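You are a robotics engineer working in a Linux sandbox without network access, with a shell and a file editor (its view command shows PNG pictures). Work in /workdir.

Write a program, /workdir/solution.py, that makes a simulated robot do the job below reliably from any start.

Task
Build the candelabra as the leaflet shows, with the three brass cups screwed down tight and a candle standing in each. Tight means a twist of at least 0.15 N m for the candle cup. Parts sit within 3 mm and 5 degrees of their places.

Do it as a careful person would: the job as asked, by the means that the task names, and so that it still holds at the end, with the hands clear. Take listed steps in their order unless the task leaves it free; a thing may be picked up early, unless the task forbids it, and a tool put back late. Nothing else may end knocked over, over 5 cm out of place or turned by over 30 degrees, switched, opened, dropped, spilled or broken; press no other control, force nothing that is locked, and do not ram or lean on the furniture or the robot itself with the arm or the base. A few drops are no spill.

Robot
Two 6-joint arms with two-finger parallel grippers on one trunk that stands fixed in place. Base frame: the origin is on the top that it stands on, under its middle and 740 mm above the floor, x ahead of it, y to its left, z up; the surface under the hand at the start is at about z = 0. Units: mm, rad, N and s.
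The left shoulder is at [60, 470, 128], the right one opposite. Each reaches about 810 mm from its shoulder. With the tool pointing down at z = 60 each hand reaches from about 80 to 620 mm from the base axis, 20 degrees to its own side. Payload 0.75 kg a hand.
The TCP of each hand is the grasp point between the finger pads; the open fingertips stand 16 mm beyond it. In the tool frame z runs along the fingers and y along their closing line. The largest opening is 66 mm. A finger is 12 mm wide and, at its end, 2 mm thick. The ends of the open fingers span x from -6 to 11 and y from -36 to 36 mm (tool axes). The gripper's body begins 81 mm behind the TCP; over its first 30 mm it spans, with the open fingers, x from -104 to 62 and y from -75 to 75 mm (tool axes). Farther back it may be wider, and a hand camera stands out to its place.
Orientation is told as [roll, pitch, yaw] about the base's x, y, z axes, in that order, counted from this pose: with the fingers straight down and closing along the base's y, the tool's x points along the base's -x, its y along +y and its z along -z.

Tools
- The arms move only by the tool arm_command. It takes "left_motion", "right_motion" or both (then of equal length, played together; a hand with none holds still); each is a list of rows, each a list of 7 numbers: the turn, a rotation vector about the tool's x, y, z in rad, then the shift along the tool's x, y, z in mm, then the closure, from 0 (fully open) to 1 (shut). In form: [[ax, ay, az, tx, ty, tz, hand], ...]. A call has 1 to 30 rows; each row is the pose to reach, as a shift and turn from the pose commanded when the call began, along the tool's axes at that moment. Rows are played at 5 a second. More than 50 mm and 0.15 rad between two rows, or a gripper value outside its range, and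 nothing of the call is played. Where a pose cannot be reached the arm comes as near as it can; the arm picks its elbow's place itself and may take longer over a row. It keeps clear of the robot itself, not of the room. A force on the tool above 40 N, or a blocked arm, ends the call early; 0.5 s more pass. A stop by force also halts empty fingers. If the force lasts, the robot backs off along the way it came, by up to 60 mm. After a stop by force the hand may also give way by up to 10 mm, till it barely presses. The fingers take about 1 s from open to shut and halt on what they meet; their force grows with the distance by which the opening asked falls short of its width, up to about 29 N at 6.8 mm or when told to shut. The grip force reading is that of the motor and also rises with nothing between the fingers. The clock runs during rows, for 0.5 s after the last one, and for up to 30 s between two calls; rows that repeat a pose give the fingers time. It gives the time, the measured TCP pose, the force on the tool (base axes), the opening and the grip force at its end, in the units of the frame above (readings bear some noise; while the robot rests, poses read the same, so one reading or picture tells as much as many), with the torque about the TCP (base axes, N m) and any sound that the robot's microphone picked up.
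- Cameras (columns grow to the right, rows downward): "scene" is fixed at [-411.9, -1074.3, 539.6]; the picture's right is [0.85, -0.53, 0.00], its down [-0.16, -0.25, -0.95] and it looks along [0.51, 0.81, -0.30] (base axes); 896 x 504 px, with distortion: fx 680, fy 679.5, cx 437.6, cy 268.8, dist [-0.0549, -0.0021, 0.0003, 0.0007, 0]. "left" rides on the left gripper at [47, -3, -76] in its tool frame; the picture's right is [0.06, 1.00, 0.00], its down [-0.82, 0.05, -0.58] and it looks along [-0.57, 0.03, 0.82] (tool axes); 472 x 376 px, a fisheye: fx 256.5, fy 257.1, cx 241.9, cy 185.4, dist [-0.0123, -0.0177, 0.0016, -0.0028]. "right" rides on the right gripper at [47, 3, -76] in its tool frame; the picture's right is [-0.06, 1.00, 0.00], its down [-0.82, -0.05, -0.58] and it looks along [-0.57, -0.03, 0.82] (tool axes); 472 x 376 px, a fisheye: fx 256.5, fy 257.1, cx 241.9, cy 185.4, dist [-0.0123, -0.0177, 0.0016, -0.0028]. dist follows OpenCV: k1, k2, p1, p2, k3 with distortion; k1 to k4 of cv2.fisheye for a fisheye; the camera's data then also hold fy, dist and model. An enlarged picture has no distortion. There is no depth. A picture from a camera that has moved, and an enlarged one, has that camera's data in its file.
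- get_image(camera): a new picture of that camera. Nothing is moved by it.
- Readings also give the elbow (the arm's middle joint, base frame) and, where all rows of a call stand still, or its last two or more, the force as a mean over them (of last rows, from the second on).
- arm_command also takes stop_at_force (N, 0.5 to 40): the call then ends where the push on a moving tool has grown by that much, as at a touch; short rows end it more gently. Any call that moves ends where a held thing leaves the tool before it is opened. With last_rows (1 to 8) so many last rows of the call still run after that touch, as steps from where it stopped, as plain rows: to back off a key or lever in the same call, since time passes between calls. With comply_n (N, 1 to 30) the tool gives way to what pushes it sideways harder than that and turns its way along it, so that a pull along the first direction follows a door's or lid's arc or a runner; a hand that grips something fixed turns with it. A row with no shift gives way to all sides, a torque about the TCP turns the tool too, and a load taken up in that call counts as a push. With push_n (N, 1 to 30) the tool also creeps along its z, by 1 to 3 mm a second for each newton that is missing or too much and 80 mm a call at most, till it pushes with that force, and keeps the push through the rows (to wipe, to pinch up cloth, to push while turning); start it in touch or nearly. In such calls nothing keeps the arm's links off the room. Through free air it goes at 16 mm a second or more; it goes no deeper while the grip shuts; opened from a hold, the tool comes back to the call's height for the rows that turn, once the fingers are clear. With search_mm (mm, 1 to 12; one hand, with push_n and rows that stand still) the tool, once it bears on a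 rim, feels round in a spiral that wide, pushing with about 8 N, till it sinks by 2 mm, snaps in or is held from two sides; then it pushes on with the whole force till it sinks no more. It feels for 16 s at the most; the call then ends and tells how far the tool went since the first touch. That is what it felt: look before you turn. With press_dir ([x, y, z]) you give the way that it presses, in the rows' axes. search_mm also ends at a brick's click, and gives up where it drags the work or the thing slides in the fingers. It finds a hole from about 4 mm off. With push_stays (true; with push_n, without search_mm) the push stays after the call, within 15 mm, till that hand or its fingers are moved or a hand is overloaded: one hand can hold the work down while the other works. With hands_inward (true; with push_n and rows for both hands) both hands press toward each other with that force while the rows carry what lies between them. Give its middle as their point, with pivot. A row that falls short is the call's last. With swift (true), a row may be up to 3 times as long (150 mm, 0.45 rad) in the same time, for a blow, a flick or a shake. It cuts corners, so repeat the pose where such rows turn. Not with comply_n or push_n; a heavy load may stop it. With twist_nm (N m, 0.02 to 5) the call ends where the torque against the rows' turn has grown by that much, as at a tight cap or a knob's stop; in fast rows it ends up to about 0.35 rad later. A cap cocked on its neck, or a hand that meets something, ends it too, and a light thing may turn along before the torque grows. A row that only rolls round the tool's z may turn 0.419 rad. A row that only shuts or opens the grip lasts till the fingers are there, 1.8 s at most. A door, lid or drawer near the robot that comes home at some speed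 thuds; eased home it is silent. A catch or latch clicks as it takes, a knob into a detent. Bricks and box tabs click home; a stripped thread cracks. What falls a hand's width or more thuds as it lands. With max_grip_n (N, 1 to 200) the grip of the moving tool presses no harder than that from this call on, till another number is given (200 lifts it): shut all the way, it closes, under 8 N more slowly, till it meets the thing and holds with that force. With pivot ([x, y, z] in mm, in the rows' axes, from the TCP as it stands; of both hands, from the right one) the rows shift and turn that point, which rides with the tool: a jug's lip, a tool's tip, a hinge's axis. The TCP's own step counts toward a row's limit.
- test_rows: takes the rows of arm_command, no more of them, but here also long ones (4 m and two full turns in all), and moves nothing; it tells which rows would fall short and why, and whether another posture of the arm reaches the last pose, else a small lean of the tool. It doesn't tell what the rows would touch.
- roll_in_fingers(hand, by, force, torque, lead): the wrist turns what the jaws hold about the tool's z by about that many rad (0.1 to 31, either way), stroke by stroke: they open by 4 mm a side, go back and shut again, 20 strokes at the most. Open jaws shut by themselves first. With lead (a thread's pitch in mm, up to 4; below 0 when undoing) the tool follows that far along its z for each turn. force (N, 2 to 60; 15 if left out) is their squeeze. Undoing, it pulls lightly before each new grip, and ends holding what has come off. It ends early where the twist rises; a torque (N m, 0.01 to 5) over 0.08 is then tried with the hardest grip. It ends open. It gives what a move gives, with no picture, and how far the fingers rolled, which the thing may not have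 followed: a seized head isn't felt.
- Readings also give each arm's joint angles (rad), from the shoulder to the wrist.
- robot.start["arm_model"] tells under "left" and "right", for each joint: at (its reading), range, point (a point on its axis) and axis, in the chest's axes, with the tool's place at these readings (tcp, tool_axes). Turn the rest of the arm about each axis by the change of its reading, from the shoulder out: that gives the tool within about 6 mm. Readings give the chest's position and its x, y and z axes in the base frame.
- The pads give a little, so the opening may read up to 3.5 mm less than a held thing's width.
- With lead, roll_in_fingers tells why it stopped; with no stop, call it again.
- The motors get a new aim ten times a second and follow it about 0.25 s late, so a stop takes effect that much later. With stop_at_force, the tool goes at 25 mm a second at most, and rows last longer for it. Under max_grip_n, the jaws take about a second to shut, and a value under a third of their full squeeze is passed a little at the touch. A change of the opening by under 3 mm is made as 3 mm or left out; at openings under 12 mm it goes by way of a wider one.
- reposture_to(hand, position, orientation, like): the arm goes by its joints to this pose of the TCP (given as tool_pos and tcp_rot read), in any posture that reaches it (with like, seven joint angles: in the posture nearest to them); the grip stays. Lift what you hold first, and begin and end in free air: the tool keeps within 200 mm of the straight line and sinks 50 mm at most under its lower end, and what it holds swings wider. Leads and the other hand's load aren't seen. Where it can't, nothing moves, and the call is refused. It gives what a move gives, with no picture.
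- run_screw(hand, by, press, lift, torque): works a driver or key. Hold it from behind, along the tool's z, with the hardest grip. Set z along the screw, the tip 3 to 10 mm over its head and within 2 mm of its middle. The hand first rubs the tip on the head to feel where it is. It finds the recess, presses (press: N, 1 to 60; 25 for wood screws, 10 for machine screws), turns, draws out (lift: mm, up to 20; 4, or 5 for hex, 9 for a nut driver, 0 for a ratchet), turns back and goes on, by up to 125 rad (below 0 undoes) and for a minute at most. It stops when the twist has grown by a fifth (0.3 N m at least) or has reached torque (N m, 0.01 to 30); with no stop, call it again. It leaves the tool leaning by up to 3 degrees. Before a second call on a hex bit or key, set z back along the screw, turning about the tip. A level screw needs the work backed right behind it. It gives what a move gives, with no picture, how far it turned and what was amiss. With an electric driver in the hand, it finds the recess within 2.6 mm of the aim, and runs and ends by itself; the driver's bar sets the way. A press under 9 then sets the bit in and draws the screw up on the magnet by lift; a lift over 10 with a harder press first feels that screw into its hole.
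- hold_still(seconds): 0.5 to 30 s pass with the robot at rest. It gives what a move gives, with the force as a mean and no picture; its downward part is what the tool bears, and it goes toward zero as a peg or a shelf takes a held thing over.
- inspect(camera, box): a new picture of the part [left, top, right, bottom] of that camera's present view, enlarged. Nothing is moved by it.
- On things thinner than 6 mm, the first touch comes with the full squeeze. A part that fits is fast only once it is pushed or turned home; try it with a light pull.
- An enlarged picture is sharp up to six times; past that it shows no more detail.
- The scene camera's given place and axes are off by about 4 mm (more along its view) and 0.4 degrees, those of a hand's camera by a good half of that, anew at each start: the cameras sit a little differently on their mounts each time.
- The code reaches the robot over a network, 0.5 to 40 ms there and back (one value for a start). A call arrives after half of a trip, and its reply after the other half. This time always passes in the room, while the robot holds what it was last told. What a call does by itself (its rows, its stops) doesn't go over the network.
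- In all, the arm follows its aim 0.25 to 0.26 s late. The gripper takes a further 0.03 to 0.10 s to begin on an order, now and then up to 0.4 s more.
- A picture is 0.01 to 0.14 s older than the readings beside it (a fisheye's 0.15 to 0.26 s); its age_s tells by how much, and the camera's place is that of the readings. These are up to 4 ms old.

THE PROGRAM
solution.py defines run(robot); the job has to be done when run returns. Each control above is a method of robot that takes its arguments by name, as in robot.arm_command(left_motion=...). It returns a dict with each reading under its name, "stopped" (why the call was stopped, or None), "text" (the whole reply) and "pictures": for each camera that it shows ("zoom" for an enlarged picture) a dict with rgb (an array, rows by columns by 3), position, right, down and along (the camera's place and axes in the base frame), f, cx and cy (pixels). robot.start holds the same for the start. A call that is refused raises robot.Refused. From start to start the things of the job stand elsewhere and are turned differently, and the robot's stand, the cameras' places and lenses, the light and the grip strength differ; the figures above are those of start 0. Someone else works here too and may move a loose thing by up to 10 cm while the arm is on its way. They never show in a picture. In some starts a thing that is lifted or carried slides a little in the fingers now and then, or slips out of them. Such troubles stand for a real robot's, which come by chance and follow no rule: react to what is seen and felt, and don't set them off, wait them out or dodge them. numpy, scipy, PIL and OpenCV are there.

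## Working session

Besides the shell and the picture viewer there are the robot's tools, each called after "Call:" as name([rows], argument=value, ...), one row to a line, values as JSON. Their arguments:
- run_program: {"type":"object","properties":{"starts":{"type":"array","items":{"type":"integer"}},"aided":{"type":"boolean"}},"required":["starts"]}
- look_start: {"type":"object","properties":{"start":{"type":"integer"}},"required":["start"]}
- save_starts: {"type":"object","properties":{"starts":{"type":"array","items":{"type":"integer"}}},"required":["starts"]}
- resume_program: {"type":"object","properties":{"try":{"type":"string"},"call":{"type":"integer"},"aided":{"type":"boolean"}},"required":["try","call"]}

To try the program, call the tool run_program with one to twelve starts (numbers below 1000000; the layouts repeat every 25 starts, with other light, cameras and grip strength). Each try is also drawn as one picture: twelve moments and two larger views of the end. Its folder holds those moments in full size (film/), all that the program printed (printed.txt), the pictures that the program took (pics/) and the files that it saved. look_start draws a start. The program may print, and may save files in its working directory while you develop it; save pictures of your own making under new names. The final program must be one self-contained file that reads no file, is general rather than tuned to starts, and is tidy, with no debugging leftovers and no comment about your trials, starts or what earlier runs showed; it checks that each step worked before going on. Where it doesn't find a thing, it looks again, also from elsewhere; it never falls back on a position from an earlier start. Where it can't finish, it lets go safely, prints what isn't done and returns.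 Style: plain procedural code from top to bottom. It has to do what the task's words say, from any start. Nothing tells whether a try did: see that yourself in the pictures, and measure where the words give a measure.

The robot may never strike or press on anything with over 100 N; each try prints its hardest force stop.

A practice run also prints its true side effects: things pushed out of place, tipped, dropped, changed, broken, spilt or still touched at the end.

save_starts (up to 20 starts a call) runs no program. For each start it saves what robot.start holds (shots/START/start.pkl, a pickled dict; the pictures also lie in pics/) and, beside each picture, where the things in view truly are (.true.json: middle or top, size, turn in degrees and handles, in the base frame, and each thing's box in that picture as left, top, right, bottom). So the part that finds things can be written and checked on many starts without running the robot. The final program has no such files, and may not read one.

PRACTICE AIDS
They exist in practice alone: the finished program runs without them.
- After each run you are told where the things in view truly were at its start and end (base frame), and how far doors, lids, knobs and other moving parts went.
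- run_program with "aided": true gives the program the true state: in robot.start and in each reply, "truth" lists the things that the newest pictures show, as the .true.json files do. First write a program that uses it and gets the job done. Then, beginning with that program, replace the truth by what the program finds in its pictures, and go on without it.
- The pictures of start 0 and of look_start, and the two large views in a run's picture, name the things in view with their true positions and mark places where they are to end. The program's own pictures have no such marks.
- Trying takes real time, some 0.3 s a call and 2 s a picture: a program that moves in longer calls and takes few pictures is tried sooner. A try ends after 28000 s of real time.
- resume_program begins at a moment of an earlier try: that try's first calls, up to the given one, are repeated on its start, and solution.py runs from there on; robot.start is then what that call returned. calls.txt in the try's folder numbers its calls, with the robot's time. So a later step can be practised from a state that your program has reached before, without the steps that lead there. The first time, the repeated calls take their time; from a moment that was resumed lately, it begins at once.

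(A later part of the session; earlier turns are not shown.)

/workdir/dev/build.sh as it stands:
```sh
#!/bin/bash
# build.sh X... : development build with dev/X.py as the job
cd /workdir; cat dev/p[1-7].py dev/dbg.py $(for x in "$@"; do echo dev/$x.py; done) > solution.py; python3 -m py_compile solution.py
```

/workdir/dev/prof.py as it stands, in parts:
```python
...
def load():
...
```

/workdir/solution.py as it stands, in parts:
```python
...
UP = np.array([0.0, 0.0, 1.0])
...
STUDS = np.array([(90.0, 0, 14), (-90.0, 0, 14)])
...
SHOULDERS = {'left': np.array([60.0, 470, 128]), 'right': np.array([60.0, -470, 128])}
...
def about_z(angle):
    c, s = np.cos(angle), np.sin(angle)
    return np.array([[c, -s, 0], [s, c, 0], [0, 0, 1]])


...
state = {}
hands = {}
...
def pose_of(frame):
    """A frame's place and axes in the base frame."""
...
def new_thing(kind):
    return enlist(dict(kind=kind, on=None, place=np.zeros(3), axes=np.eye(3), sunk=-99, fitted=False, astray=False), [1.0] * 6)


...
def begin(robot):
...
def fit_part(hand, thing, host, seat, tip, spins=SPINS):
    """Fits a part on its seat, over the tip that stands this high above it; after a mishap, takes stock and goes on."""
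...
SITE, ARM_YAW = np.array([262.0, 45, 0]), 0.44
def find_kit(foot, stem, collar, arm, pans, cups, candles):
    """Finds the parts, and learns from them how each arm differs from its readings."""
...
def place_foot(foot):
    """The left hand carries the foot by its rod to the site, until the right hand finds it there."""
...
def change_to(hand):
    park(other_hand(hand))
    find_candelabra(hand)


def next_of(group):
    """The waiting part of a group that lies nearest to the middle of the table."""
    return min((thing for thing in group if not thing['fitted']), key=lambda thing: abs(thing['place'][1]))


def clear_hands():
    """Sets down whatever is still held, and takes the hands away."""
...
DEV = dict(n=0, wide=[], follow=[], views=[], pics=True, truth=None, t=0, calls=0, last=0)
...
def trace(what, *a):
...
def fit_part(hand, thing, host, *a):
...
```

```bash
cd /workdir; sed -n 271,520p dev/p6.py
```

```text
def lower_onto(hand, thing, host, seat, tip, spins):
    """Brings the held thing over a seat of the host and lowers it past the tip that stands this high above the seat."""
    def point(height):
        return point_of(host, seat + UP * height)

    pose = best_placing(hand, thing, hold_of(thing), [(point(0), axes) for axes in spins], tip + 30)[1]
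    if pose is None:
        raise Stuck('there is no room to place the %s' % thing['kind'])

    def goal(height):
        return tool_for(hold_of(thing), point(height), pose[1])

    def miss():
        """How high the thing is over the tip, and how far beside it the shoulder alone would lower it."""
        place = pose_of(thing)[0]
        way = slopes_at(hand, place)[:, 1]
        height = (place - point(tip))[2]
        trace('note', '  offset', place - point(tip), np.degrees(relative(thing, host)[1][:2, 2]), hand['reply'][hand['side'] + '_ft_force'])  #DEV
        return height, place - way * height / way[2] - point(tip)

    def look():
        see(hand, host, seat + UP * (tip - 5), 25)
        find(hand, thing)

    def centre(tolerance):
        for _ in range(6):
            aside = miss()[1] + drift
            if np.linalg.norm(aside) < tolerance:
                break
            nudge(hand, pose_of(thing)[0], -aside, [0, 1], [3, 4])

    def sink(height, touching=False):
        nudge(hand, pose_of(thing)[0], UP * (height - miss()[0]), [2], [1], touching=touching)

    tcp, tool = goal(tip + 30)
    travel(hand, joints_for(hand, tcp - tool[:, 0] * {'pan': 42, 'cup': 15}.get(thing['kind'], 0), tool))
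    allow_slip(thing, 0.6)
    find(hand, thing)
    look_at_frame(hand)
    find(hand, host, seat + UP * (tip - 5), 25)
    drift = np.zeros(3)
    for _ in range(5):
        for _ in range(4):
            q = joints_for(hand, *goal(tip))
            if q is None:
                raise Stuck('the place of the %s is out of reach' % thing['kind'])
            q[1] += 13 / slopes_at(hand, point(tip))[2, 1]
            follow(hand, [q], 12)
            height, aside = miss()
            if np.linalg.norm(aside) < 3 and abs(height - 13) < 4:
                break
        look()
        centre(1.2)
        for _ in range(4):
            if miss()[0] < 6:
                break
            sink(4)
        look()
        centre(0.5)
        sink(-4 if thing['kind'] == 'cup' else -8, True)
        allow_slip(thing, 1)
        allow_nudges(0.5)
        look()
        height, aside = miss()
        if height < (-0.6 if thing['kind'] == 'cup' else -2.5):
            break
        drift += 0.7 * unit(aside)
        trace('note', 'RETRY')  #DEV
    else:
        raise Stuck('the %s does not go on' % thing['kind'])
    if thing['kind'] != 'cup':
        if tip > 15:
            for height in np.linspace(tip - 8, 4, 2 + int(tip / 40))[1:]:
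                glide(hand, *goal(height), 8)
                miss()  #DEV
        sink(-tip - 2, True)
        miss()  #DEV


def check_seat(hand, thing, host, seat):
    """Looks how far a part that was let go is off its seat, and notes whether it is fitted; a cup is once its thread has caught."""
    play = 0.025 if thing['kind'] == 'candle' else 0.008
    axes = pose_of(host)[1].T @ pose_of(thing)[1]
    allow_nudges()
    settle(thing, host, seat, about_z(np.arctan2(axes[1, 0], axes[0, 0])), [0.4, 0.4, 2, play, play, 0.1])
    forget(thing)
    things.append(thing)
    thing['fitted'] = True
    look_at_frame(hand)
    off = np.linalg.norm(thing['place'] - seat) if sighted(hand, thing) else np.inf
    thing['fitted'] = bool(off < (5.8 if thing['kind'] == 'cup' else 2.8))
    trace('note', 'placed', thing['kind'], thing['place'] - seat, np.degrees(thing['axes'][:2, 2]), thing['fitted'])  #DEV
    return off


PITCH = 1.25
FIRM, LEAST = 0.27, 0.2


def twist(hand, count):
    """The wrist's torque about the tool's z as a mean of some readings; about 0.04 N m of it is the joint's own friction."""
    felt = []
    while len(felt) < count:
        if felt:
            send(hand, [hand['aim']])
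        felt.append(-np.array(hand['reply'][hand['side'] + '_torque']) @ read_pose(hand['reply'], hand['side'])[1][:, 2])
    return np.mean(felt)


def roll(hand, angle, **options):
    """Turns the wrist and sinks as the thread does."""
    place, axes = hand['aim']
    angles = np.linspace(0, angle, 2 + int(angle / 0.125))[1:]
    done = send(hand, [(place + axes[:, 2] * PITCH * a / (2 * np.pi), axes @ about_z(a)) for a in angles], **options)
    trace('rolled', hand)  #DEV
    return done


def run_down(hand, far_to_go):
    """Turns a held cup as far as the wrist goes, and tells whether it came to bear before that."""
    for _ in range(50):
        if hand['joints'][5] > 2.4:
            return False
        if not (roll(hand, min(2.4, 2.55 - hand['joints'][5]), twist_nm=0.12) if far_to_go else roll(hand, 0.12)):
            break
        if twist(hand, 1) > 0.09 and twist(hand, 3) > 0.105:
            break
    return True


def tighten(hand):
    """Turns a held cup in small steps until it is tight or the pads slip, and gives the torque that it bore."""
    start, gap, best = pose_of(hand)[0], hand['gap'], 0.0
    for _ in range(12):
        roll(hand, 0.035)
        best = max(best, twist(hand, 3 if twist(hand, 1) > 0.17 else 1))
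        if best > FIRM or np.linalg.norm(pose_of(hand)[0] - start) > 3 or hand['gap'] < max(23, gap - 1.2):
            break
    trace('note', f'felt {best:.3f} in {_ + 1} steps, drift {np.linalg.norm(pose_of(hand)[0] - start):.1f}, gap {gap} {hand["gap"]}')  #DEV
    return best


def askew(cup):
    """Whether a held cup's axis is too far off the wrist's for screwing."""
    return np.linalg.norm(cup['axes'][:2, 2]) > 0.08 or np.linalg.norm(cup['place'][:2]) > 3


def screw_down(hand, cup, host, seat):
    """Screws on a cup stroke by stroke, pressing lightly so that the thread does not lift the candelabra."""
    def goal(back=0):
        tool = pose_of(hand)[1]
        return point_of(cup, UP * (sum(GRIPS['cup'][1:3]) + back)), turn(np.cross(tool[:, 2], -pose_of(host)[1][:, 2])) @ tool

    if not carried(hand):
        above = joints_for(hand, goal(35)[0], DOWN)
        travel(hand, None if above is None else np.r_[above[:5], -2.5])
        find(hand, cup)
    height, torques = (relative(cup, host)[0] - seat)[2], [0.0]
    for _ in range(12):
        if not carried(hand):
            if not arrive(hand, goal, 0.8):
                raise Stuck('the hand does not get to the cup')
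            set_fingers(hand, 0)
            nudge(hand, pose_of(hand)[0], -2.5 * UP, [2], [1], touching=True)
            trace('rolled', hand)  #DEV
        torques.append(tighten(hand) if torques[-1] > 0.16 or run_down(hand, height > 2.3) else 0.0)
        follow(hand, [hand['joints']], 8, touching=True)
        if carried(hand):
            allow_slip(cup, 1)
            allow_nudges()
            look_at_frame(hand)
            if sighted(hand, cup) and (relative(cup, host)[0] - seat)[2] > 5.3:
                raise Stuck('the thread of the cup does not catch')
            trace('note', 'caught', relative(cup, host)[0] - seat)  #DEV
            hand_over(cup, host)
        set_fingers(hand, 42)
        tight = max(torques) >= max(LEAST, FIRM - 0.017 * sum(torque > 0.16 for torque in torques))
        if not tight:
            q = joints_for(hand, *goal(), hand['joints'])
            follow(hand, [np.r_[(hand['joints'] if q is None else q)[:5], -2.5]], 45)
        height = check_seat(hand, cup, host, seat)
        if tight and height < 1.8:
            back_off(hand)
            return
        if tight or not cup['fitted']:
            raise Stuck('the cup does not run down its thread')
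    raise Stuck('the cup does not get tight')


def over_seat(thing, host, seat, tip):
    offset = pose_of(thing)[0] - point_of(host, seat)
    return np.linalg.norm(offset[:2]) < 20 and -10 < offset[2] < tip + 50


def lift_off(hand, thing, host, seat, tip):
    if over_seat(thing, host, seat, tip):
        shift_by(hand, UP * max(5, (point_of(host, seat + UP * (tip + 25)) - pose_of(thing)[0])[2]), 8)


def take_stock(hand, thing, host, seat, tip):
    """Frees the hand, and looks what has become of the candelabra and of the part that is to go on it."""
    at_seat = over_seat(thing, host, seat, tip)
    if carried(hand):
        lift_off(hand, thing, host, seat, tip)
        return find_candelabra(hand)
    set_fingers(hand, open_gap(thing))
    back_off(hand)
    find_candelabra(hand)
    if at_seat:
        for aside in (0.3, -0.5, 0.9):
            if go_and_view(hand, point_of(host, seat + middle_of(thing)), 230, 150, (aside, 0.5, 0)) and check_seat(hand, thing, host, seat) < np.inf:
                return
        thing['fitted'] = False
        lose(thing)
    find_again(hand, thing)


def fit_part(hand, thing, host, seat, tip, spins=SPINS):
    """Fits a part on its seat, over the tip that stands this high above it; after a mishap, takes stock and goes on."""
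    for attempt in range(7):
        try:
            if attempt or thing['fitted']:
                take_stock(hand, thing, host, seat, tip)
            if not thing['fitted']:
                targets = [(point_of(host, seat), axes) for axes in spins]
                if carried(hand) and (thing['kind'] == 'cup' and askew(thing) or best_placing(hand, thing, hold_of(thing), targets, tip + 30)[1] is None):
                    put_down(hand, thing, free_spots(hand, thing, QUARTER * (thing['kind'] == 'arm')))
                    thing['astray'] = True
                    find_again(hand, thing)
                if not carried(hand):
                    fetch(hand, thing, targets, tip + 30)
                    lift_off(hand, thing, host, seat, tip)
                lower_onto(hand, thing, host, seat, tip, spins)
            if thing['kind'] == 'cup':
                if carried(hand) and askew(thing):
                    raise Stuck('the cup has slid in the fingers')
                screw_down(hand, thing, host, seat)
            elif carried(hand):
                let_go(hand, thing, host)
                check_seat(hand, thing, host, seat)
            if thing['fitted']:
                return
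            raise Stuck('the %s does not sit right' % thing['kind'])
        except Stuck as trouble:
            print('Setback:', trouble)
            trace('note', 'TROUBLE', trouble)  #DEV
    thing['fitted'] = False
    raise Stuck('the %s could not be fitted' % thing['kind'])
```

```bash
cd /workdir; cat dev/p7.py dev/x1.py dev/dbg.py dev/drop.py dev/plan.py
```

```text
# ---------------------------------------------------------------- the job

# Where both hands reach the candelabra, and how its arm is turned so that both ends lie about as far from either shoulder.
SITE, ARM_YAW = np.array([262.0, 45, 0]), 0.44


def find_kit(foot, stem, collar, arm, pans, cups, candles):
    """Finds the parts, and learns from them how each arm differs from its readings."""
    left, right = hands['left'], hands['right']
    for_left, for_right = pans + cups, [stem, arm, collar] + candles
    for hand in (left, right):
        shift_by(hand, UP * (320 - pose_of(hand)[0][2]))
    park(right)
    survey(left, [foot], [(260, 120), (330, 60), (180, 120), (260, 220), (260, 0), (380, 160)])
    calibrate(left, pose_of(foot)[0] + UP * 60, 260, [(0, 0, 1.4), (0.6, 0.5, 0), (-0.6, 0.5, 0)])
    survey(left, for_left, [(265, 375), (300, 430), (200, 330), (200, 460), (300, 300), (265, 375)])
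    note_leaflet(cups)
    calibrate(left, np.mean([pose_of(thing)[0] for thing in for_left], 0), 200, [(0, 0, 1.4), (0, 0, -1.4)])
    stations = [(305, -295), (370, -310), (200, -350), (300, -180), (220, -220), (400, -400), (305, -295)]
    survey(right, [stem], stations)
    calibrate(right, pose_of(stem)[0] + UP * 35, 230, [(0, 0, 1.4), (0.6, 0.5, 0), (-0.6, 0.5, 0)])
    survey(right, for_right, stations)
    calibrate(right, np.mean([pose_of(thing)[0] for thing in for_right], 0), 200, [(0, 0, 1.4), (0, 0, -1.4)])
    note_rests(for_left + for_right)
    note_pegs(cups, stem, arm)
    park(right)


def place_foot(foot):
    """The left hand carries the foot by its rod to the site, until the right hand finds it there."""
    left, right = hands['left'], hands['right']
    targets = [(SITE, axes) for axes in SPINS]
    for attempt in range(6):
        try:
            if attempt and not carried(left):
                set_fingers(left, open_gap(foot))
                back_off(left)
                park(right)
                find_again(left, foot)
            if np.linalg.norm(pose_of(foot)[0] - SITE) > 15 and not carried(left):
                fetch(left, foot, targets, 25)
            if carried(left):
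                put_down(left, foot, targets)
                find(left, foot)
            park(left)
            find_candelabra(right)
            calibrate(right, point_of(foot, UP * 60), 200, [(0.6, 0.6, 0.7), (-0.6, 0.6, -0.7)])
            find(right, foot)
            if np.linalg.norm(pose_of(foot)[0] - SITE) < 28:
                foot['fitted'] = True
                return
        except Stuck as trouble:
            print('Setback:', trouble)
            trace('note', 'TROUBLE', trouble)  #DEV
    raise Stuck('the foot could not be brought to where both hands reach it')


def change_to(hand):
    park(other_hand(hand))
    find_candelabra(hand)


def next_of(group):
    """The waiting part of a group that lies nearest to the middle of the table."""
    return min((thing for thing in group if not thing['fitted']), key=lambda thing: abs(thing['place'][1]))


def clear_hands():
    """Sets down whatever is still held, and takes the hands away."""
    for hand in hands.values():
        for step in ('put down', 'park'):
            try:
                if step == 'park':
                    park(hand)
                for thing in carried(hand):
                    put_down(hand, thing, free_spots(hand, thing, QUARTER * (thing['kind'] in ('arm', 'candle'))))
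            except (Stuck, state['robot'].Refused) as trouble:
                print('The %s hand could not %s: %s' % (hand['side'], step, trouble))


def run(robot):
    label = restore(robot)
    if label is None:
        begin(Spy(robot))
        state['kit'] = [new_thing(k) for k in ['foot', 'stem', 'collar', 'arm'] + ['pan'] * 3 + ['cup'] * 3 + ['candle'] * 3]
    left, right = hands['left'], hands['right']
    kit = state['kit']
    (foot, stem, collar, arm), pans, cups, candles = kit[:4], kit[4:7], kit[7:10], kit[10:]
    state['foot'] = foot

    def s_find():
        find_kit(foot, stem, collar, arm, pans, cups, candles)
        place_foot(foot)

    def s_stack():
        fit_part(right, stem, foot, UP * 34, 132)
        fit_part(right, collar, foot, UP * 109, 57)
        fit_part(right, arm, foot, UP * 123, 43, [about_z(ARM_YAW), about_z(ARM_YAW + np.pi)])

    def s_pans():
        change_to(left)
        for host, seat in ((foot, UP * 153), (arm, STUDS[0]), (arm, STUDS[1])):
            fit_part(left, next_of(pans), host, seat, 13)

    def s_cups():
        for host, seat in ((foot, UP * 153), (arm, STUDS[0]), (arm, STUDS[1])):
            fit_part(left, next_of(cups), host, seat + UP * 5.4, 7.6)

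    def s_candles():
        change_to(right)
        for cup in sorted(cups, key=lambda t: -np.linalg.norm(pose_of(t)[0] - SHOULDERS['right'])):
            fit_part(right, next_of(candles), cup, UP * 15, 21)
        for candle in candles:
            if candle['fitted']:
                fit_part(right, candle, candle['on'], UP * 15, 21)

    steps = [s_find, s_stack, s_pans, s_cups, s_candles]
    try:
        for step in steps[[s.__name__ for s in steps].index(label) if label else 0:]:
            if step.__name__ != label:
                checkpoint(step.__name__)
            step()
        print('DONE')
    except Exception as trouble:
        import traceback
        log(traceback.format_exc())
        print('FAILED', step.__name__, repr(trouble))
    finally:
        dev_save()
    clear_hands()


# ---------------------------------------------------------------- DEV
import pickle
np.set_printoptions(precision=1, suppress=True, linewidth=200)
LOG = open('log.txt', 'w', buffering=1)


def log(*a):
    print(*a, file=LOG)


DEV = dict(n=0, wide=[], follow=[], views=[], pics=True, truth=None, t=0, calls=0, last=0)
NAMES = {'candelabra foot': ('foot', 83), 'china stem': ('stem', 37.5), 'brass collar': ('collar', 7), 'brass arm': ('arm', 2), 'drip pan': ('pan', 6.5), 'candle cup': ('cup', 18), 'dinner candle': ('candle', 70)}


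def truth_of(thing):
    place, axes = pose_of(thing)
    best = None
    for t in DEV['truth'] or []:
        if NAMES.get(t['name'], (0,))[0] == thing['kind']:
            d = place + axes[:, 2] * NAMES[t['name']][1] - t['centre']
            if best is None or np.linalg.norm(d) < np.linalg.norm(best[0]):
                best = d, t
    return '' if best is None else f" err{best[0]} true{best[1]['centre']} tilt{best[1].get('tilt')}/{np.degrees(np.arccos(np.clip(axes[2, 2], -1, 1))):.0f} yaw{best[1].get('yaw')}"


def trace(what, *a):
    if what == 'note':
        log(f"[{DEV['t']:.0f}]", *a)
    if what == 'sent':
        hand, reply = a
        DEV['t'] = reply['t']
        DEV.setdefault('keys', set(reply))
        new = [k for k in set(reply) - DEV['keys'] if not any(w in k for w in ('mean', 'joints allow', 'stopped in', 'truth', 'pictures', 'stops so far', 'out of reach'))]
        if new:
            log('NEWKEY', {k: str(reply[k])[:80] for k in new})
        if reply['stopped'] or not reply['text'].startswith('t:'):
            log(f"[{DEV['t']:.0f}] !!", reply['stopped'], '|', reply['text'].split('t: ')[0][:400])
    if what == 'rolled':
        hand = a[0]
        r, side = hand['reply'], hand['side']
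        log(f"[{DEV['t']:.0f}] rolled q5 {hand['joints'][5]:.2f} tcp{pose_of(hand)[0]} aim-read{hand['aim'][0] - r[side + '_tool_pos']} F{r[side + '_ft_force']} tw{twist(hand, 1):.2f} gap{hand['gap']} grip{r[side + '_grip_force']}")
    if what == 'follow':
        hand, goal, cmd, way, touching = a
        DEV['follow'].append((hand['side'], DEV['t'], goal, cmd, way, hand['joints'].copy(), touching, len(carried(hand))))
    if what == 'wide':
        hand, picture, station = a
        DEV['wide'].append(dict(side=hand['side'], tint=hand['tint'], camera=pose_of(hand['camera']), station=station, truth=DEV['truth'],
                                pic=dict(f=picture['f'], cx=picture['cx'], cy=picture['cy'], png=cv2.imencode('.png', picture['rgb'])[1])))
    if what == 'see':
        hand, thing, picture, found, good = a
        DEV['n'] += 1
        place, axes = pose_of(thing)
        s = f"[{DEV['t']:.0f}]  see#{DEV['n']} {hand['side'][0]} {thing['kind']} {'ok' if good else 'NO'}"
        if found:
            s += f" q{found['quality']:.2f} s{found['surprise']:.0f} sh{found['share']:.1f} mv{found['move'][:3]}{np.degrees(found['move'][3:])} d{np.linalg.norm(found['place']):.0f}"
        log(s + truth_of(thing))
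        if picture and DEV['pics']:
            im = picture['rgb'].copy()
            im[~picture['clear']] = im[~picture['clear']] // 2 + np.uint8([0, 0, 40])
            for u, h in zip(found['at'], found['hits']) if found else ():
                cv2.circle(im, tuple(np.int32(u * 16)), 14, (0, 255, 0) if h > .5 else (255, 0, 0), -1, cv2.LINE_AA, 4)
            cv2.imwrite(f"v{DEV['n']:03d}.jpg", im[::-1, ::-1, ::-1])
            if found:
                DEV['views'].append(dict(n=DEV['n'], kind=thing['kind'], side=hand['side'], held=thing['on'] is hand, good=good, tint=hand['tint'], sunk=thing['sunk'],
                                         pic=dict(f=picture['f'], cx=picture['cx'], cy=picture['cy'], png=cv2.imencode('.png', picture['rgb'])[1]),
                                         place=found['place'] - found['axes'] @ found['point'], axes=found['axes'], quality=found['quality'],
                                         others=[(o['kind'], *relative(o, hand['camera'])[:2]) for o in things if o is not thing]))


class Spy:
    def __init__(self, robot):
        self.robot, self.start, self.Refused = robot, robot.start, robot.Refused
        DEV['truth'] = robot.start.get('truth')

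    def __getattr__(self, name):
        def call(**k):
            r = getattr(self.robot, name)(**k)
            DEV['calls'] += 1
            DEV['last'] = r.get('t')
            if r.get('truth'):
                DEV['truth'] = r['truth']
            return r
        return call


def dev_save():
    pickle.dump(dict(follow=DEV['follow'], views=DEV['views'], wide=DEV['wide']), open('dev.pkl', 'wb'))
    for side, hand in hands.items():
        log(side, 'offsets', hand['error'][:6] * 1e3, hand['error'][12:], 'cam', hand['camera']['place'] - hand['mount'][0])
    for thing in things:
        place, axes = pose_of(thing)
        log(thing['kind'], place, np.degrees(axes[:2, 2]))


def checkpoint(label):
    state['robot'].hold_still(seconds=0.5)
    log(f"=== {label}: call {DEV['calls']} t {DEV['last']}")
    pickle.dump((label, {k: v for k, v in state.items() if k != 'robot'}, hands, things, DEV['calls'], DEV['truth']), open(f"ck_{DEV['last']:.1f}.pkl", 'wb'))


def restore(robot):
    import glob
    import os
    if robot.start['t'] < 1:
        return None
    path = max(glob.glob(f"/workdir/runs/*/ck_{robot.start['t']:.1f}.pkl"), key=os.path.getmtime)
    label, s, h, t, DEV['calls'], truth = pickle.load(open(path, 'rb'))
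    state.update(s, robot=Spy(robot)); hands.update(h); things[:] = t
    DEV['truth'] = truth
    log('restored', path, label)
    return label


import os
START = int(os.getcwd().split('start')[-1])
RNG = np.random.default_rng(START)
DROPS = dict(PLAN[START % len(PLAN)])
_follow, _fit = follow, fit_part


def follow(hand, path, pace, touching=False, **options):
    load = carried(hand)
    if pace == 30 and load and load[0]['kind'] in DROPS:
        kind = load[0]['kind']
        DROPS[kind] -= 1
        if DROPS[kind] == 0:
            qs = np.array([hand['joints']] + list(path))
            s = np.r_[0, np.cumsum(np.linalg.norm(np.diff(qs[:, :3], axis=0), axis=1) + 1e-6)]
            at = RNG.uniform(0.2, 0.85) * s[-1]
            _follow(hand, [q for q, k in zip(qs[1:], s[1:]) if k < at] + [np.array([np.interp(at, s, c) for c in qs.T])], pace)
            log('DROP', kind, pose_of(load[0])[0])
            lose(load[0])
            set_fingers(hand, 66)
            send(hand, [hand['aim']] * 8)
            raise Stuck('dropped on purpose')
    return _follow(hand, path, pace, touching, **options)


def fit_part(hand, thing, host, *a):
    try:
        if host['fitted']:
            _fit(hand, thing, host, *a)
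    except Stuck as trouble:
        if thing['kind'] in ('stem', 'collar', 'arm'):
            raise
        log('GAVE UP', trouble)
        print('GAVE UP', trouble)
        clear_hands()
        thing['place'] = thing['place'] + [0, 1e4, 0]
        forget(thing)

PLAN = [dict(stem=1, candle=1, cup=3), dict(collar=1, pan=3, candle=2), dict(arm=1, cup=2, candle=3), dict(pan=3, cup=1, candle=1)]
```

```bash
cd /workdir; python3 - <<'E'
import json,glob
for s in (0,1,7):
    seen={}
    for f in sorted(glob.glob(f'shots/{s}/pics/*.true.json')):
        d=json.load(open(f))
        for t in (d if isinstance(d,list) else d.get('things',d)):
            seen[(t['name'],str(t.get('centre') or t.get('top')))]=t
    print('start',s)
    for k,t in seen.items():
        print('  ',{a:b for a,b in t.items() if a not in('box',)})
E
ls runs | tail -20; tail -5 runs/029_start0/printed.txt
```

```text
start 0
   {'name': 'candelabra foot', 'centre': [242.0, 92.0, 83.0], 'size': [124.0, 124.0, 166.0], 'yaw': -114.0, 'tilt': 0, 'foot_top_z': [0.0, 166.0]}
   {'name': 'china stem', 'centre': [195.0, -250.0, 50.0], 'size': [52.0, 49.0, 75.0], 'yaw': 180.0, 'tilt': 0, 'foot_top_z': [12.0, 87.0]}
   {'name': 'brass collar', 'centre': [204.0, -384.0, 19.0], 'size': [28.0, 28.0, 14.0], 'yaw': -177.0, 'tilt': 0, 'foot_top_z': [12.0, 26.0]}
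   {'name': 'brass arm', 'centre': [270.0, -310.0, 42.0], 'size': [202.0, 26.0, 56.0], 'yaw': -90.0, 'tilt': 0, 'foot_top_z': [14.0, 70.0]}
   {'name': 'drip pan', 'centre': [219.0, 449.0, 19.0], 'size': [52.0, 52.0, 13.0], 'yaw': -179.0, 'tilt': 1, 'foot_top_z': [12.0, 26.0]}
   {'name': 'dinner candle', 'centre': [365.0, -285.0, 78.0], 'size': [21.0, 21.0, 140.0], 'yaw': 180.0, 'tilt': 0, 'foot_top_z': [8.0, 148.0]}
   {'name': 'drip pan', 'centre': [224.0, 374.0, 19.0], 'size': [52.0, 52.0, 13.0], 'yaw': 176.0, 'tilt': 0, 'foot_top_z': [12.0, 25.0]}
   {'name': 'dinner candle', 'centre': [365.0, -345.0, 78.0], 'size': [21.0, 21.0, 140.0], 'yaw': 180.0, 'tilt': 0, 'foot_top_z': [8.0, 148.0]}
   {'name': 'drip pan', 'centre': [215.0, 304.0, 19.0], 'size': [52.0, 52.0, 13.0], 'yaw': 178.0, 'tilt': 0, 'foot_top_z': [12.0, 25.0]}
   {'name': 'dinner candle', 'centre': [365.0, -405.0, 78.0], 'size': [21.0, 21.0, 140.0], 'yaw': 180.0, 'tilt': 0, 'foot_top_z': [8.0, 148.0]}
   {'name': 'candle cup', 'centre': [282.0, 435.0, 30.0], 'size': [30.0, 30.0, 36.0], 'yaw': 180.0, 'tilt': 0, 'foot_top_z': [12.0, 48.0]}
   {'name': 'candle cup', 'centre': [282.0, 350.0, 30.0], 'size': [30.0, 30.0, 36.0], 'yaw': 180.0, 'tilt': 0, 'foot_top_z': [12.0, 48.0]}
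   {'name': 'candle cup', 'centre': [282.0, 265.0, 30.0], 'size': [30.0, 30.0, 36.0], 'yaw': 180.0, 'tilt': 0, 'foot_top_z': [12.0, 48.0]}
   {'name': 'leaflet', 'centre': [441.0, 364.0, 133.0], 'size': [420.0, 193.0, 265.0], 'yaw': -90.0, 'tilt': 0, 'foot_top_z': [0.0, 265.0]}
start 1
   {'name': 'candelabra foot', 'centre': [298.0, 180.0, 83.0], 'size': [124.0, 124.0, 166.0], 'yaw': -75.0, 'tilt': 0, 'foot_top_z': [0.0, 166.0]}
   {'name': 'china stem', 'centre': [245.0, -200.0, 50.0], 'size': [52.0, 49.0, 75.0], 'yaw': 180.0, 'tilt': 0, 'foot_top_z': [12.0, 87.0]}
   {'name': 'brass collar', 'centre': [261.0, -255.0, 19.0], 'size': [28.0, 28.0, 14.0], 'yaw': -178.0, 'tilt': 0, 'foot_top_z': [12.0, 26.0]}
   {'name': 'brass arm', 'centre': [320.0, -260.0, 42.0], 'size': [202.0, 26.0, 56.0], 'yaw': -90.0, 'tilt': 0, 'foot_top_z': [14.0, 70.0]}
   {'name': 'drip pan', 'centre': [269.0, 472.0, 19.0], 'size': [52.0, 52.0, 13.0], 'yaw': -174.0, 'tilt': 1, 'foot_top_z': [12.0, 26.0]}
   {'name': 'dinner candle', 'centre': [415.0, -235.0, 78.0], 'size': [21.0, 21.0, 140.0], 'yaw': 180.0, 'tilt': 0, 'foot_top_z': [8.0, 148.0]}
   {'name': 'drip pan', 'centre': [248.0, 400.0, 19.0], 'size': [52.0, 52.0, 13.0], 'yaw': 180.0, 'tilt': 0, 'foot_top_z': [12.0, 25.0]}
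   {'name': 'dinner candle', 'centre': [415.0, -295.0, 78.0], 'size': [21.0, 21.0, 140.0], 'yaw': 180.0, 'tilt': 0, 'foot_top_z': [8.0, 148.0]}
   {'name': 'drip pan', 'centre': [248.0, 315.0, 19.0], 'size': [52.0, 52.0, 13.0], 'yaw': 180.0, 'tilt': 0, 'foot_top_z': [12.0, 25.0]}
   {'name': 'dinner candle', 'centre': [415.0, -355.0, 78.0], 'size': [21.0, 21.0, 140.0], 'yaw': 180.0, 'tilt': 0, 'foot_top_z': [8.0, 148.0]}
   {'name': 'candle cup', 'centre': [332.0, 485.0, 30.0], 'size': [30.0, 30.0, 36.0], 'yaw': 180.0, 'tilt': 0, 'foot_top_z': [12.0, 48.0]}
   {'name': 'candle cup', 'centre': [332.0, 400.0, 30.0], 'size': [30.0, 30.0, 36.0], 'yaw': 180.0, 'tilt': 0, 'foot_top_z': [12.0, 48.0]}
   {'name': 'candle cup', 'centre': [332.0, 315.0, 30.0], 'size': [30.0, 30.0, 36.0], 'yaw': 180.0, 'tilt': 0, 'foot_top_z': [12.0, 48.0]}
   {'name': 'leaflet', 'centre': [571.0, 378.0, 133.0], 'size': [420.0, 193.0, 265.0], 'yaw': -109.0, 'tilt': 0, 'foot_top_z': [0.0, 265.0]}
start 7
   {'name': 'candelabra foot', 'centre': [259.0, 96.0, 83.0], 'size': [124.0, 124.0, 166.0], 'yaw': -105.0, 'tilt': 0, 'foot_top_z': [0.0, 166.0]}
   {'name': 'china stem', 'centre': [245.0, -250.0, 50.0], 'size': [52.0, 49.0, 75.0], 'yaw': 180.0, 'tilt': 0, 'foot_top_z': [12.0, 87.0]}
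   {'name': 'brass collar', 'centre': [253.0, -335.0, 19.0], 'size': [28.0, 28.0, 14.0], 'yaw': -177.0, 'tilt': 0, 'foot_top_z': [12.0, 26.0]}
   {'name': 'brass arm', 'centre': [320.0, -310.0, 42.0], 'size': [202.0, 26.0, 56.0], 'yaw': -90.0, 'tilt': 0, 'foot_top_z': [14.0, 70.0]}
   {'name': 'drip pan', 'centre': [272.0, 440.0, 19.0], 'size': [52.0, 52.0, 13.0], 'yaw': 177.0, 'tilt': 1, 'foot_top_z': [12.0, 26.0]}
   {'name': 'dinner candle', 'centre': [415.0, -285.0, 78.0], 'size': [21.0, 21.0, 140.0], 'yaw': 180.0, 'tilt': 0, 'foot_top_z': [8.0, 148.0]}
   {'name': 'drip pan', 'centre': [248.0, 350.0, 19.0], 'size': [52.0, 52.0, 13.0], 'yaw': 180.0, 'tilt': 0, 'foot_top_z': [12.0, 25.0]}
   {'name': 'dinner candle', 'centre': [415.0, -345.0, 78.0], 'size': [21.0, 21.0, 140.0], 'yaw': 180.0, 'tilt': 0, 'foot_top_z': [8.0, 148.0]}
   {'name': 'drip pan', 'centre': [248.0, 265.0, 19.0], 'size': [52.0, 52.0, 13.0], 'yaw': 180.0, 'tilt': 0, 'foot_top_z': [12.0, 25.0]}
   {'name': 'dinner candle', 'centre': [415.0, -405.0, 78.0], 'size': [21.0, 21.0, 140.0], 'yaw': 180.0, 'tilt': 0, 'foot_top_z': [8.0, 148.0]}
   {'name': 'candle cup', 'centre': [332.0, 435.0, 30.0], 'size': [30.0, 30.0, 36.0], 'yaw': 180.0, 'tilt': 0, 'foot_top_z': [12.0, 48.0]}
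   {'name': 'candle cup', 'centre': [332.0, 350.0, 30.0], 'size': [30.0, 30.0, 36.0], 'yaw': 180.0, 'tilt': 0, 'foot_top_z': [12.0, 48.0]}
   {'name': 'candle cup', 'centre': [332.0, 265.0, 30.0], 'size': [30.0, 30.0, 36.0], 'yaw': 180.0, 'tilt': 0, 'foot_top_z': [12.0, 48.0]}
   {'name': 'leaflet', 'centre': [597.0, 341.0, 133.0], 'size': [420.0, 193.0, 265.0], 'yaw': -80.0, 'tilt': 0, 'foot_top_z': [0.0, 265.0]}
025_start39
025_start41
025_start42
025_start43
026_start30
027_start25
028_start1
028_start30
028_start31
028_start34
028_start36
028_start39
028_start4
028_start41
028_start43
028_start7
029_start0
029_start1
029_start2
029_start3
Setback: there is no room to grip the candle
Setback: there is no room to grip the candle
Setback: there is no room to grip the candle
GAVE UP the candle could not be fitted
DONE
```

View /workdir/start0/pics/000_scene.png

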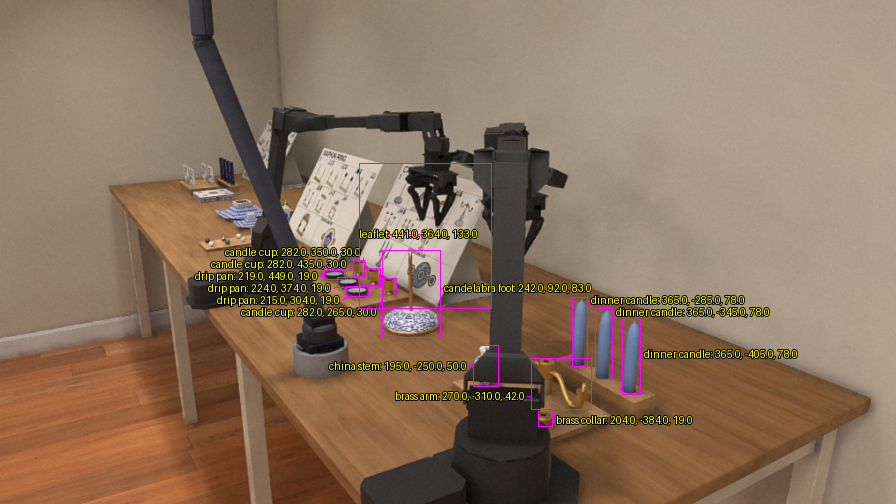

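```bash
cd /workdir; cat > dev/p8.py <<'E'


def run(robot):
    begin(robot)
    left, right = hands['left'], hands['right']
    foot, stem, collar, arm = (new_thing(kind) for kind in ('foot', 'stem', 'collar', 'arm'))
    pans, cups, candles = ([new_thing(kind) for _ in range(3)] for kind in ('pan', 'cup', 'candle'))
    threads = [(foot, UP * 153), (arm, STUDS[0]), (arm, STUDS[1])]
    state['foot'] = foot
    try:
        find_kit(foot, stem, collar, arm, pans, cups, candles)
        place_foot(foot)
        fit_part(right, stem, foot, UP * 34, 132)
        fit_part(right, collar, foot, UP * 109, 57)
        fit_part(right, arm, foot, UP * 123, 43, [about_z(ARM_YAW), about_z(ARM_YAW + np.pi)])
        change_to(left)
        for host, seat in threads:
            fit_part(left, next_of(pans), host, seat, 13)
        for host, seat in threads:
            fit_part(left, next_of(cups), host, seat + UP * 5.4, 7.6)
        change_to(right)
        for cup in sorted(cups, key=lambda cup: -np.linalg.norm(pose_of(cup)[0] - SHOULDERS['right'])):
            fit_part(right, next_of(candles), cup, UP * 15, 21)
        for candle in candles:
            fit_part(right, candle, candle['on'], UP * 15, 21)
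    except (Stuck, robot.Refused) as trouble:
        print('Stopped:', trouble)
    clear_hands()
    missing = [thing['kind'] for thing in [foot, stem, collar, arm] + pans + cups + candles if not thing['fitted']]
    print('Not done, as these parts are not fitted: ' + ', '.join(missing) if missing else 'The candelabra is built.')
E
cat > dev/final.sh <<'E'
#!/bin/bash
# final build
cd /workdir; cat dev/p[1-8].py | grep -v '#DEV' > solution.py; python3 -m py_compile solution.py; grep -n 'trace(' solution.py; wc solution.py
E
bash dev/final.sh; cp solution.py dev/final_v1.py
```

```text
608:    samples = sample(picture, thing, centre - axes @ point, axes, others if np.trace(cov[:3, :3]) < 15 ** 2 else ())
1066:        if any(np.linalg.norm(place - other) < 12 and np.trace(axes.T @ turned) > 2.8 for _, other, turned in checked):
 1790 11530 85982 solution.py
```

Call:
run_program(starts=[44,45], aided=true)

```text
start 44: the program ran to its end; ended at 293 s after 232 calls; force stops 0; side effects: none; picture: runs/030_start44/film.png
truly, at the start (base frame, mm): candelabra foot middle [224.0, 141.0, 83.0], turned -126.0 degrees; china stem middle [195.0, -200.0, 50.0], turned 180.0 degrees; brass collar middle [214.0, -325.0, 19.0], turned 169.0 degrees; brass arm middle [270.0, -260.0, 42.0], turned -90.0 degrees; drip pan middle [198.0, 485.0, 19.0], turned 180.0 degrees; dinner candle middle [365.0, -235.0, 78.0], turned 180.0 degrees; drip pan middle [222.0, 383.0, 19.0], turned 178.0 degrees; dinner candle middle [365.0, -295.0, 78.0], turned 180.0 degrees; drip pan middle [198.0, 315.0, 19.0], turned 180.0 degrees; dinner candle middle [365.0, -355.0, 78.0], turned 180.0 degrees; candle cup middle [282.0, 485.0, 30.0], turned 180.0 degrees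; candle cup middle [282.0, 400.0, 30.0], turned 180.0 degrees; candle cup middle [282.0, 315.0, 30.0], turned 180.0 degrees; leaflet middle [484.0, 345.0, 133.0], turned -105.0 degrees
truly, at the end (base frame, mm): candelabra foot middle [248.0, 41.0, 83.0], turned -91.0 degrees; china stem middle [248.0, 41.0, 72.0], turned -118.0 degrees; brass collar middle [248.0, 42.0, 116.0], turned -74.0 degrees; brass arm middle [249.0, 41.0, 125.0], turned 26.0 degrees; drip pan middle [198.0, 485.0, 19.0], turned 180.0 degrees; dinner candle middle [365.0, -235.0, 78.0], turned 180.0 degrees; drip pan middle [222.0, 383.0, 19.0], turned 178.0 degrees; dinner candle middle [365.0, -295.0, 78.0], turned 180.0 degrees; drip pan middle [198.0, 315.0, 19.0], turned 180.0 degrees; dinner candle middle [365.0, -355.0, 78.0], turned 180.0 degrees; candle cup middle [282.0, 485.0, 30.0], turned 180.0 degrees; candle cup middle [282.0, 400.0, 30.0], turned 180.0 degrees; candle cup middle [282.0, 315.0, 30.0], turned 180.0 degrees; leaflet middle [484.0, 345.0, 133.0], turned -105.0 degrees
Stopped: the arm is not where it was expected
Not done, as these parts are not fitted: pan, pan, pan, cup, cup, cup, candle, candle, candle

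start 45: the program ran to its end; ended at 1166 s after 1019 calls; force stops 0; side effects: none; picture: runs/030_start45/film.png
truly, at the start (base frame, mm): candelabra foot middle [209.0, 135.0, 83.0], turned -84.0 degrees; china stem middle [195.0, -200.0, 50.0], turned 180.0 degrees; brass collar middle [225.0, -299.0, 19.0], turned 174.0 degrees; brass arm middle [270.0, -260.0, 42.0], turned -90.0 degrees; drip pan middle [221.0, 469.0, 19.0], turned -175.0 degrees; dinner candle middle [365.0, -235.0, 78.0], turned 180.0 degrees; drip pan middle [198.0, 400.0, 19.0], turned 180.0 degrees; dinner candle middle [365.0, -295.0, 78.0], turned 180.0 degrees; drip pan middle [198.0, 315.0, 19.0], turned 180.0 degrees; dinner candle middle [365.0, -355.0, 78.0], turned 180.0 degrees; candle cup middle [282.0, 485.0, 30.0], turned 180.0 degrees; candle cup middle [282.0, 400.0, 30.0], turned 180.0 degrees; candle cup middle [282.0, 315.0, 30.0], turned 180.0 degrees; leaflet middle [540.0, 376.0, 133.0], turned -108.0 degrees
truly, at the end (base frame, mm): candelabra foot middle [264.0, 44.0, 83.0], turned -86.0 degrees; china stem middle [264.0, 44.0, 72.0], turned 83.0 degrees; brass collar middle [264.0, 44.0, 116.0], turned -126.0 degrees; brass arm middle [264.0, 45.0, 125.0], turned -160.0 degrees; drip pan middle [178.0, 14.0, 143.0], turned 78.0 degrees; dinner candle middle [348.0, 75.0, 227.0], turned -79.0 degrees; drip pan middle [348.0, 75.0, 143.0], turned 177.0 degrees; dinner candle middle [264.0, 44.0, 243.0], turned -67.0 degrees; drip pan middle [264.0, 44.0, 159.0], turned 83.0 degrees; dinner candle middle [179.0, 13.0, 227.0], turned 154.0 degrees; candle cup middle [179.0, 14.0, 160.0], turned 101.0 degrees; candle cup middle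 [348.0, 76.0, 160.0], turned -78.0 degrees; candle cup middle [264.0, 44.0, 176.0], turned -93.0 degrees; leaflet middle [540.0, 376.0, 133.0], turned -108.0 degrees; jar medallion middle [160.0, 700.0, 16.0], turned -90.0 degrees
The candelabra is built.
```

```bash
cd /workdir; bash dev/build.sh x1; cat runs/030_start44/calls.txt | tail -22 | cut -c1-200
```

```text
211 266.2 s inspect
212 266.4 s inspect
213 267.4 s arm_command
214 269.0 s arm_command
215 269.5 s inspect
216 269.6 s inspect
217 272.1 s arm_command
218 273.9 s arm_command
219 274.6 s arm_command
220 276.0 s arm_command
221 277.9 s arm_command
222 278.4 s inspect
223 278.6 s inspect
224 279.0 s inspect
225 283.4 s arm_command
226 286.8 s arm_command
227 287.3 s inspect
228 287.6 s inspect
229 287.8 s inspect
230 288.3 s inspect
231 292.2 s arm_command
232 293.2 s arm_command
```

Call:
run_program(starts=[44], aided=true)

```text
start 44: the program ran to its end; ended at 1239 s after 1040 calls; force stops 0; side effects: none; picture: runs/031_start44/film.png
truly, at the start (base frame, mm): candelabra foot middle [224.0, 141.0, 83.0], turned -126.0 degrees; china stem middle [195.0, -200.0, 50.0], turned 180.0 degrees; brass collar middle [214.0, -325.0, 19.0], turned 169.0 degrees; brass arm middle [270.0, -260.0, 42.0], turned -90.0 degrees; drip pan middle [198.0, 485.0, 19.0], turned 180.0 degrees; dinner candle middle [365.0, -235.0, 78.0], turned 180.0 degrees; drip pan middle [222.0, 383.0, 19.0], turned 178.0 degrees; dinner candle middle [365.0, -295.0, 78.0], turned 180.0 degrees; drip pan middle [198.0, 315.0, 19.0], turned 180.0 degrees; dinner candle middle [365.0, -355.0, 78.0], turned 180.0 degrees; candle cup middle [282.0, 485.0, 30.0], turned 180.0 degrees; candle cup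 middle [282.0, 400.0, 30.0], turned 180.0 degrees; candle cup middle [282.0, 315.0, 30.0], turned 180.0 degrees; leaflet middle [484.0, 345.0, 133.0], turned -105.0 degrees
truly, at the end (base frame, mm): candelabra foot middle [246.0, 39.0, 83.0], turned -81.0 degrees; china stem middle [247.0, 39.0, 72.0], turned -121.0 degrees; brass collar middle [246.0, 40.0, 116.0], turned -93.0 degrees; brass arm middle [246.0, 39.0, 125.0], turned 23.0 degrees; drip pan middle [328.0, 73.0, 143.0], turned -165.0 degrees; dinner candle middle [329.0, 74.0, 227.0], turned -64.0 degrees; drip pan middle [162.0, 4.0, 143.0], turned -159.0 degrees; dinner candle middle [247.0, 39.0, 243.0], turned -52.0 degrees; drip pan middle [246.0, 39.0, 159.0], turned 79.0 degrees; dinner candle middle [163.0, 3.0, 227.0], turned -52.0 degrees; candle cup middle [329.0, 74.0, 160.0], turned 155.0 degrees; candle cup middle [163.0, 4.0, 160.0], turned -79.0 degrees; candle cup middle [246.0, 39.0, 176.0], turned -71.0 degrees; leaflet middle [484.0, 345.0, 133.0], turned -105.0 degrees
Setback: the foot is not where it was expected
Setback: the hand does not get to the pan
DONE
```

```bash
cd /workdir; grep -n -B28 -A22 'TROUBLE the foot' runs/031_start44/log.txt | cut -c1-210; ls runs/030_start44/ runs/030_start44/pics | head -30
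```

```text
89-[109]  see#57 l foot ok q0.86 s0 sh0.8 mv[-0.4  0.1 -0.7][-0.1 -0.  -0. ] d254 err[15.1  3.8 -0. ] true[224.0, 141.0, 83.0] tilt0/0 yaw-126.0
90-[109]    home [ 0.2 -2.1 31.5] [ 0.  -0.1  0.2]
91-[112]    home [0.6 1.5 0.3] [-0.1 -0.1 -0.3]
92-[112]  see#58 l foot ok q0.85 s0 sh0.9 mv[ 0.2  0.4 -0.4][-0.1  0.   0. ] d223 err[15.   3.6 -0. ] true[224.0, 141.0, 83.0] tilt0/0 yaw-126.0
93-[112]    home [ 0.8  1.1 28. ] [-0.1 -0.  -0.3]
94-[114]    home [0.  0.3 0.2] [-0.3  0.1 -0.1]
95-[114]  see#59 l foot ok q0.89 s0 sh0.9 mv[-0.4  0.1 -0.2][0. 0. 0.] d195 err[15.1  3.6 -0. ] true[224.0, 141.0, 83.0] tilt0/0 yaw-126.0
96-[114]    home [-0.  -0.2 -0.1] [-0.2  0.  -0.1]
97-[116] gap 7.6 33.1
98-[116]  see#60 l foot ok q0.89 s0 sh0.9 mv[-0.4 -0.1 -0.1][ 0. -0. -0.] d195 err[15.2  3.7  0.1] true[224.0, 141.0, 83.0] tilt0/0 yaw-126.0
99-[116] hold [-0.   0.8 -0.6] [-0.2  0.   0.1]
100-[118]  see#61 l foot ok q0.87 s0 sh0.9 mv[-0.6  0.7  0.7][-0.5 -0.2 -0.2] d195 err[14.6  3.9  0.2] true[222.0, 144.0, 107.0] tilt1/2 yaw-126.0
101-[118] hold [-1.2  0.2 -0.4] [ 0.  -0.5  0. ]
102-[118] way 28 2 [21, 23]
103-[122]  see#62 l foot ok q0.85 s0 sh0.9 mv[-0. -0. -0.][-0. -0. -0.] d195 err[15.8  4.2 -0. ] true[245.0, 43.0, 105.0] tilt1/1 yaw-107.0
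104-[122]    home [ 1.6 -1.5 16. ] [ 0.4  0.5 -0.2]
105-[124]    home [0.7 0.6 1.4] [ 0.  -0.   0.3]
106-[129]  see#63 l foot ok q0.82 s1 sh0.8 mv[ 0.1 -0.1 -0.7][ 0.1 -0.2 -0.2] d246 err[16.1  3.   0. ] true[247.0, 41.0, 83.0] tilt0/0 yaw-106.0
107-[129] way 28 0 [10, 159]
108-[133] way 28 0 [173, 93]
109-[137]  see#64 r foot ok q0.78 s1 sh1.0 mv[-3.8 -6.1 -8. ][-0.1  0.1  0.1] d323 err[16.1  3.5  0. ] true[247.0, 41.0, 83.0] tilt0/0 yaw-106.0
110-[137] way 28 0 [85, 69]
111-[140]  see#65 r foot NO q0.04 s1 sh1.0 mv[ 1.6 -0.8 -0.2][-0. -0. -0.] d287 err[ 22.6 -92.6   0. ] true[239.0, 128.0, 83.0] tilt0/0 yaw-109.0
112-[140] way 28 0 [69, 40]
113-[143]  see#66 r foot NO q0.03 s0 sh1.0 mv[ 0.2 -0.1 -0. ][0. 0. 0.] d287 err[ 22.6 -92.6   0. ] true[239.0, 128.0, 83.0] tilt0/0 yaw-109.0
114-[143]  see#67 r foot NO q0.03 s0 sh1.0 mv[ 0.2 -0.7 -0.1][ 0.1  0.  -0. ] d287 err[ 22.6 -92.6   0. ] true[239.0, 128.0, 83.0] tilt0/0 yaw-109.0
115-[143]  see#68 r foot NO q0.04 s1 sh1.0 mv[3.7 1.5 0.3][ 0.  -0.1 -0.1] d287 err[ 22.6 -92.6   0. ] true[239.0, 128.0, 83.0] tilt0/0 yaw-109.0
116-[143]  see#69 r foot NO q0.07 s3 sh1.0 mv[13.9 11.9  9. ][ 0.3 -0.1 -0.3] d292 err[ 22.6 -92.6   0. ] true[239.0, 128.0, 83.0] tilt0/0 yaw-109.0
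117:[143] TROUBLE the foot is not where it was expected
118-[148] way 28 0 [41, 173]
119-[151] way 28 0 [169, 123]
120-[154] way 28 0 [125, 82]
121-[157] try foot 1.05 at [256. 132.  -1.] [0. 0. 1.]
122-[157]  see#70 l foot ok q0.81 s0 sh1.0 mv[-1.   0.6 -0.5][-0.  -0.1 -0.1] d426 err[16.7  3.7 -0.8] true[239.0, 128.0, 83.0] tilt0/0 yaw-109.0
123-[157]  see#71 l foot ok q0.80 s0 sh1.0 mv[-1.   0.6 -0.5][-0.  -0.1 -0.1] d426 err[16.7  3.7 -0.8] true[239.0, 128.0, 83.0] tilt0/0 yaw-109.0
124-[157] grip foot q0 cost 1.9 11.459155902616466
125-[160] way 28 0 [82, 21]
126-[162]  see#72 l foot ok q0.86 s0 sh0.8 mv[-0.4 -0.3 -0.4][ 0. -0. -0.] d257 err[16.2  3.3 -0. ] true[239.0, 128.0, 83.0] tilt0/0 yaw-109.0
127-[162]    home [ 1.4  2.  34.4] [-0.3  0.1 -0.1]
128-[165]    home [-0.   0.8  0.5] [-0.  -0.1 -0.1]
129-[165]  see#73 l foot ok q0.87 s0 sh0.9 mv[-0.2  0.1 -0.2][-0.  0.  0.] d223 err[15.9  3.3  0. ] true[239.0, 128.0, 83.0] tilt0/0 yaw-109.0
130-[165]    home [ 0.1  0.3 27.6] [-0.  -0.1 -0.1]
131-[167]    home [ 0.1 -0.4  0.1] [-0.1 -0.1  0.1]
132-[167]  see#74 l foot ok q0.86 s0 sh0.9 mv[-0.  -0.  -0.2][0. 0. 0.] d195 err[15.7  3.2  0. ] true[239.0, 128.0, 83.0] tilt0/0 yaw-109.0
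133-[167]    home [-0.1 -1.   0.1] [-0.1 -0.1  0.1]
134-[169] gap 7.6 32.7
135-[169]  see#75 l foot ok q0.85 s0 sh0.8 mv[-0.4  0.   0.1][ 0. -0. -0.] d194 err[16.   3.3 -0.1] true[239.0, 128.0, 83.0] tilt0/0 yaw-109.0
136-[169] hold [ 0.3  0.6 -0.9] [-0.1  0.1  0.1]
137-[172]  see#76 l foot ok q0.85 s0 sh0.9 mv[-0.3  0.7  0.9][-0.7 -0.1 -0.1] d195 err[14.9  3.7  0.3] true[238.0, 132.0, 105.0] tilt1/2 yaw-109.0
138-[172] hold [-1.   0.3 -0.6] [ 0.  -0.5  0. ]
139-[172] way 28 2 [19, 23]
runs/030_start44/:
calls.txt
film
film.png
pics
printed.txt
solution.py

runs/030_start44/pics:
000_left.json
000_left.png
000_right.json
000_right.png
000_scene.json
000_scene.png
006_zoom.json
006_zoom.png
007_zoom.json
007_zoom.png
008_zoom.json
008_zoom.png
012_zoom.json
012_zoom.png
016_zoom.json
016_zoom.png
019_zoom.json
019_zoom.png
023_zoom.json
023_zoom.png
024_zoom.json
```

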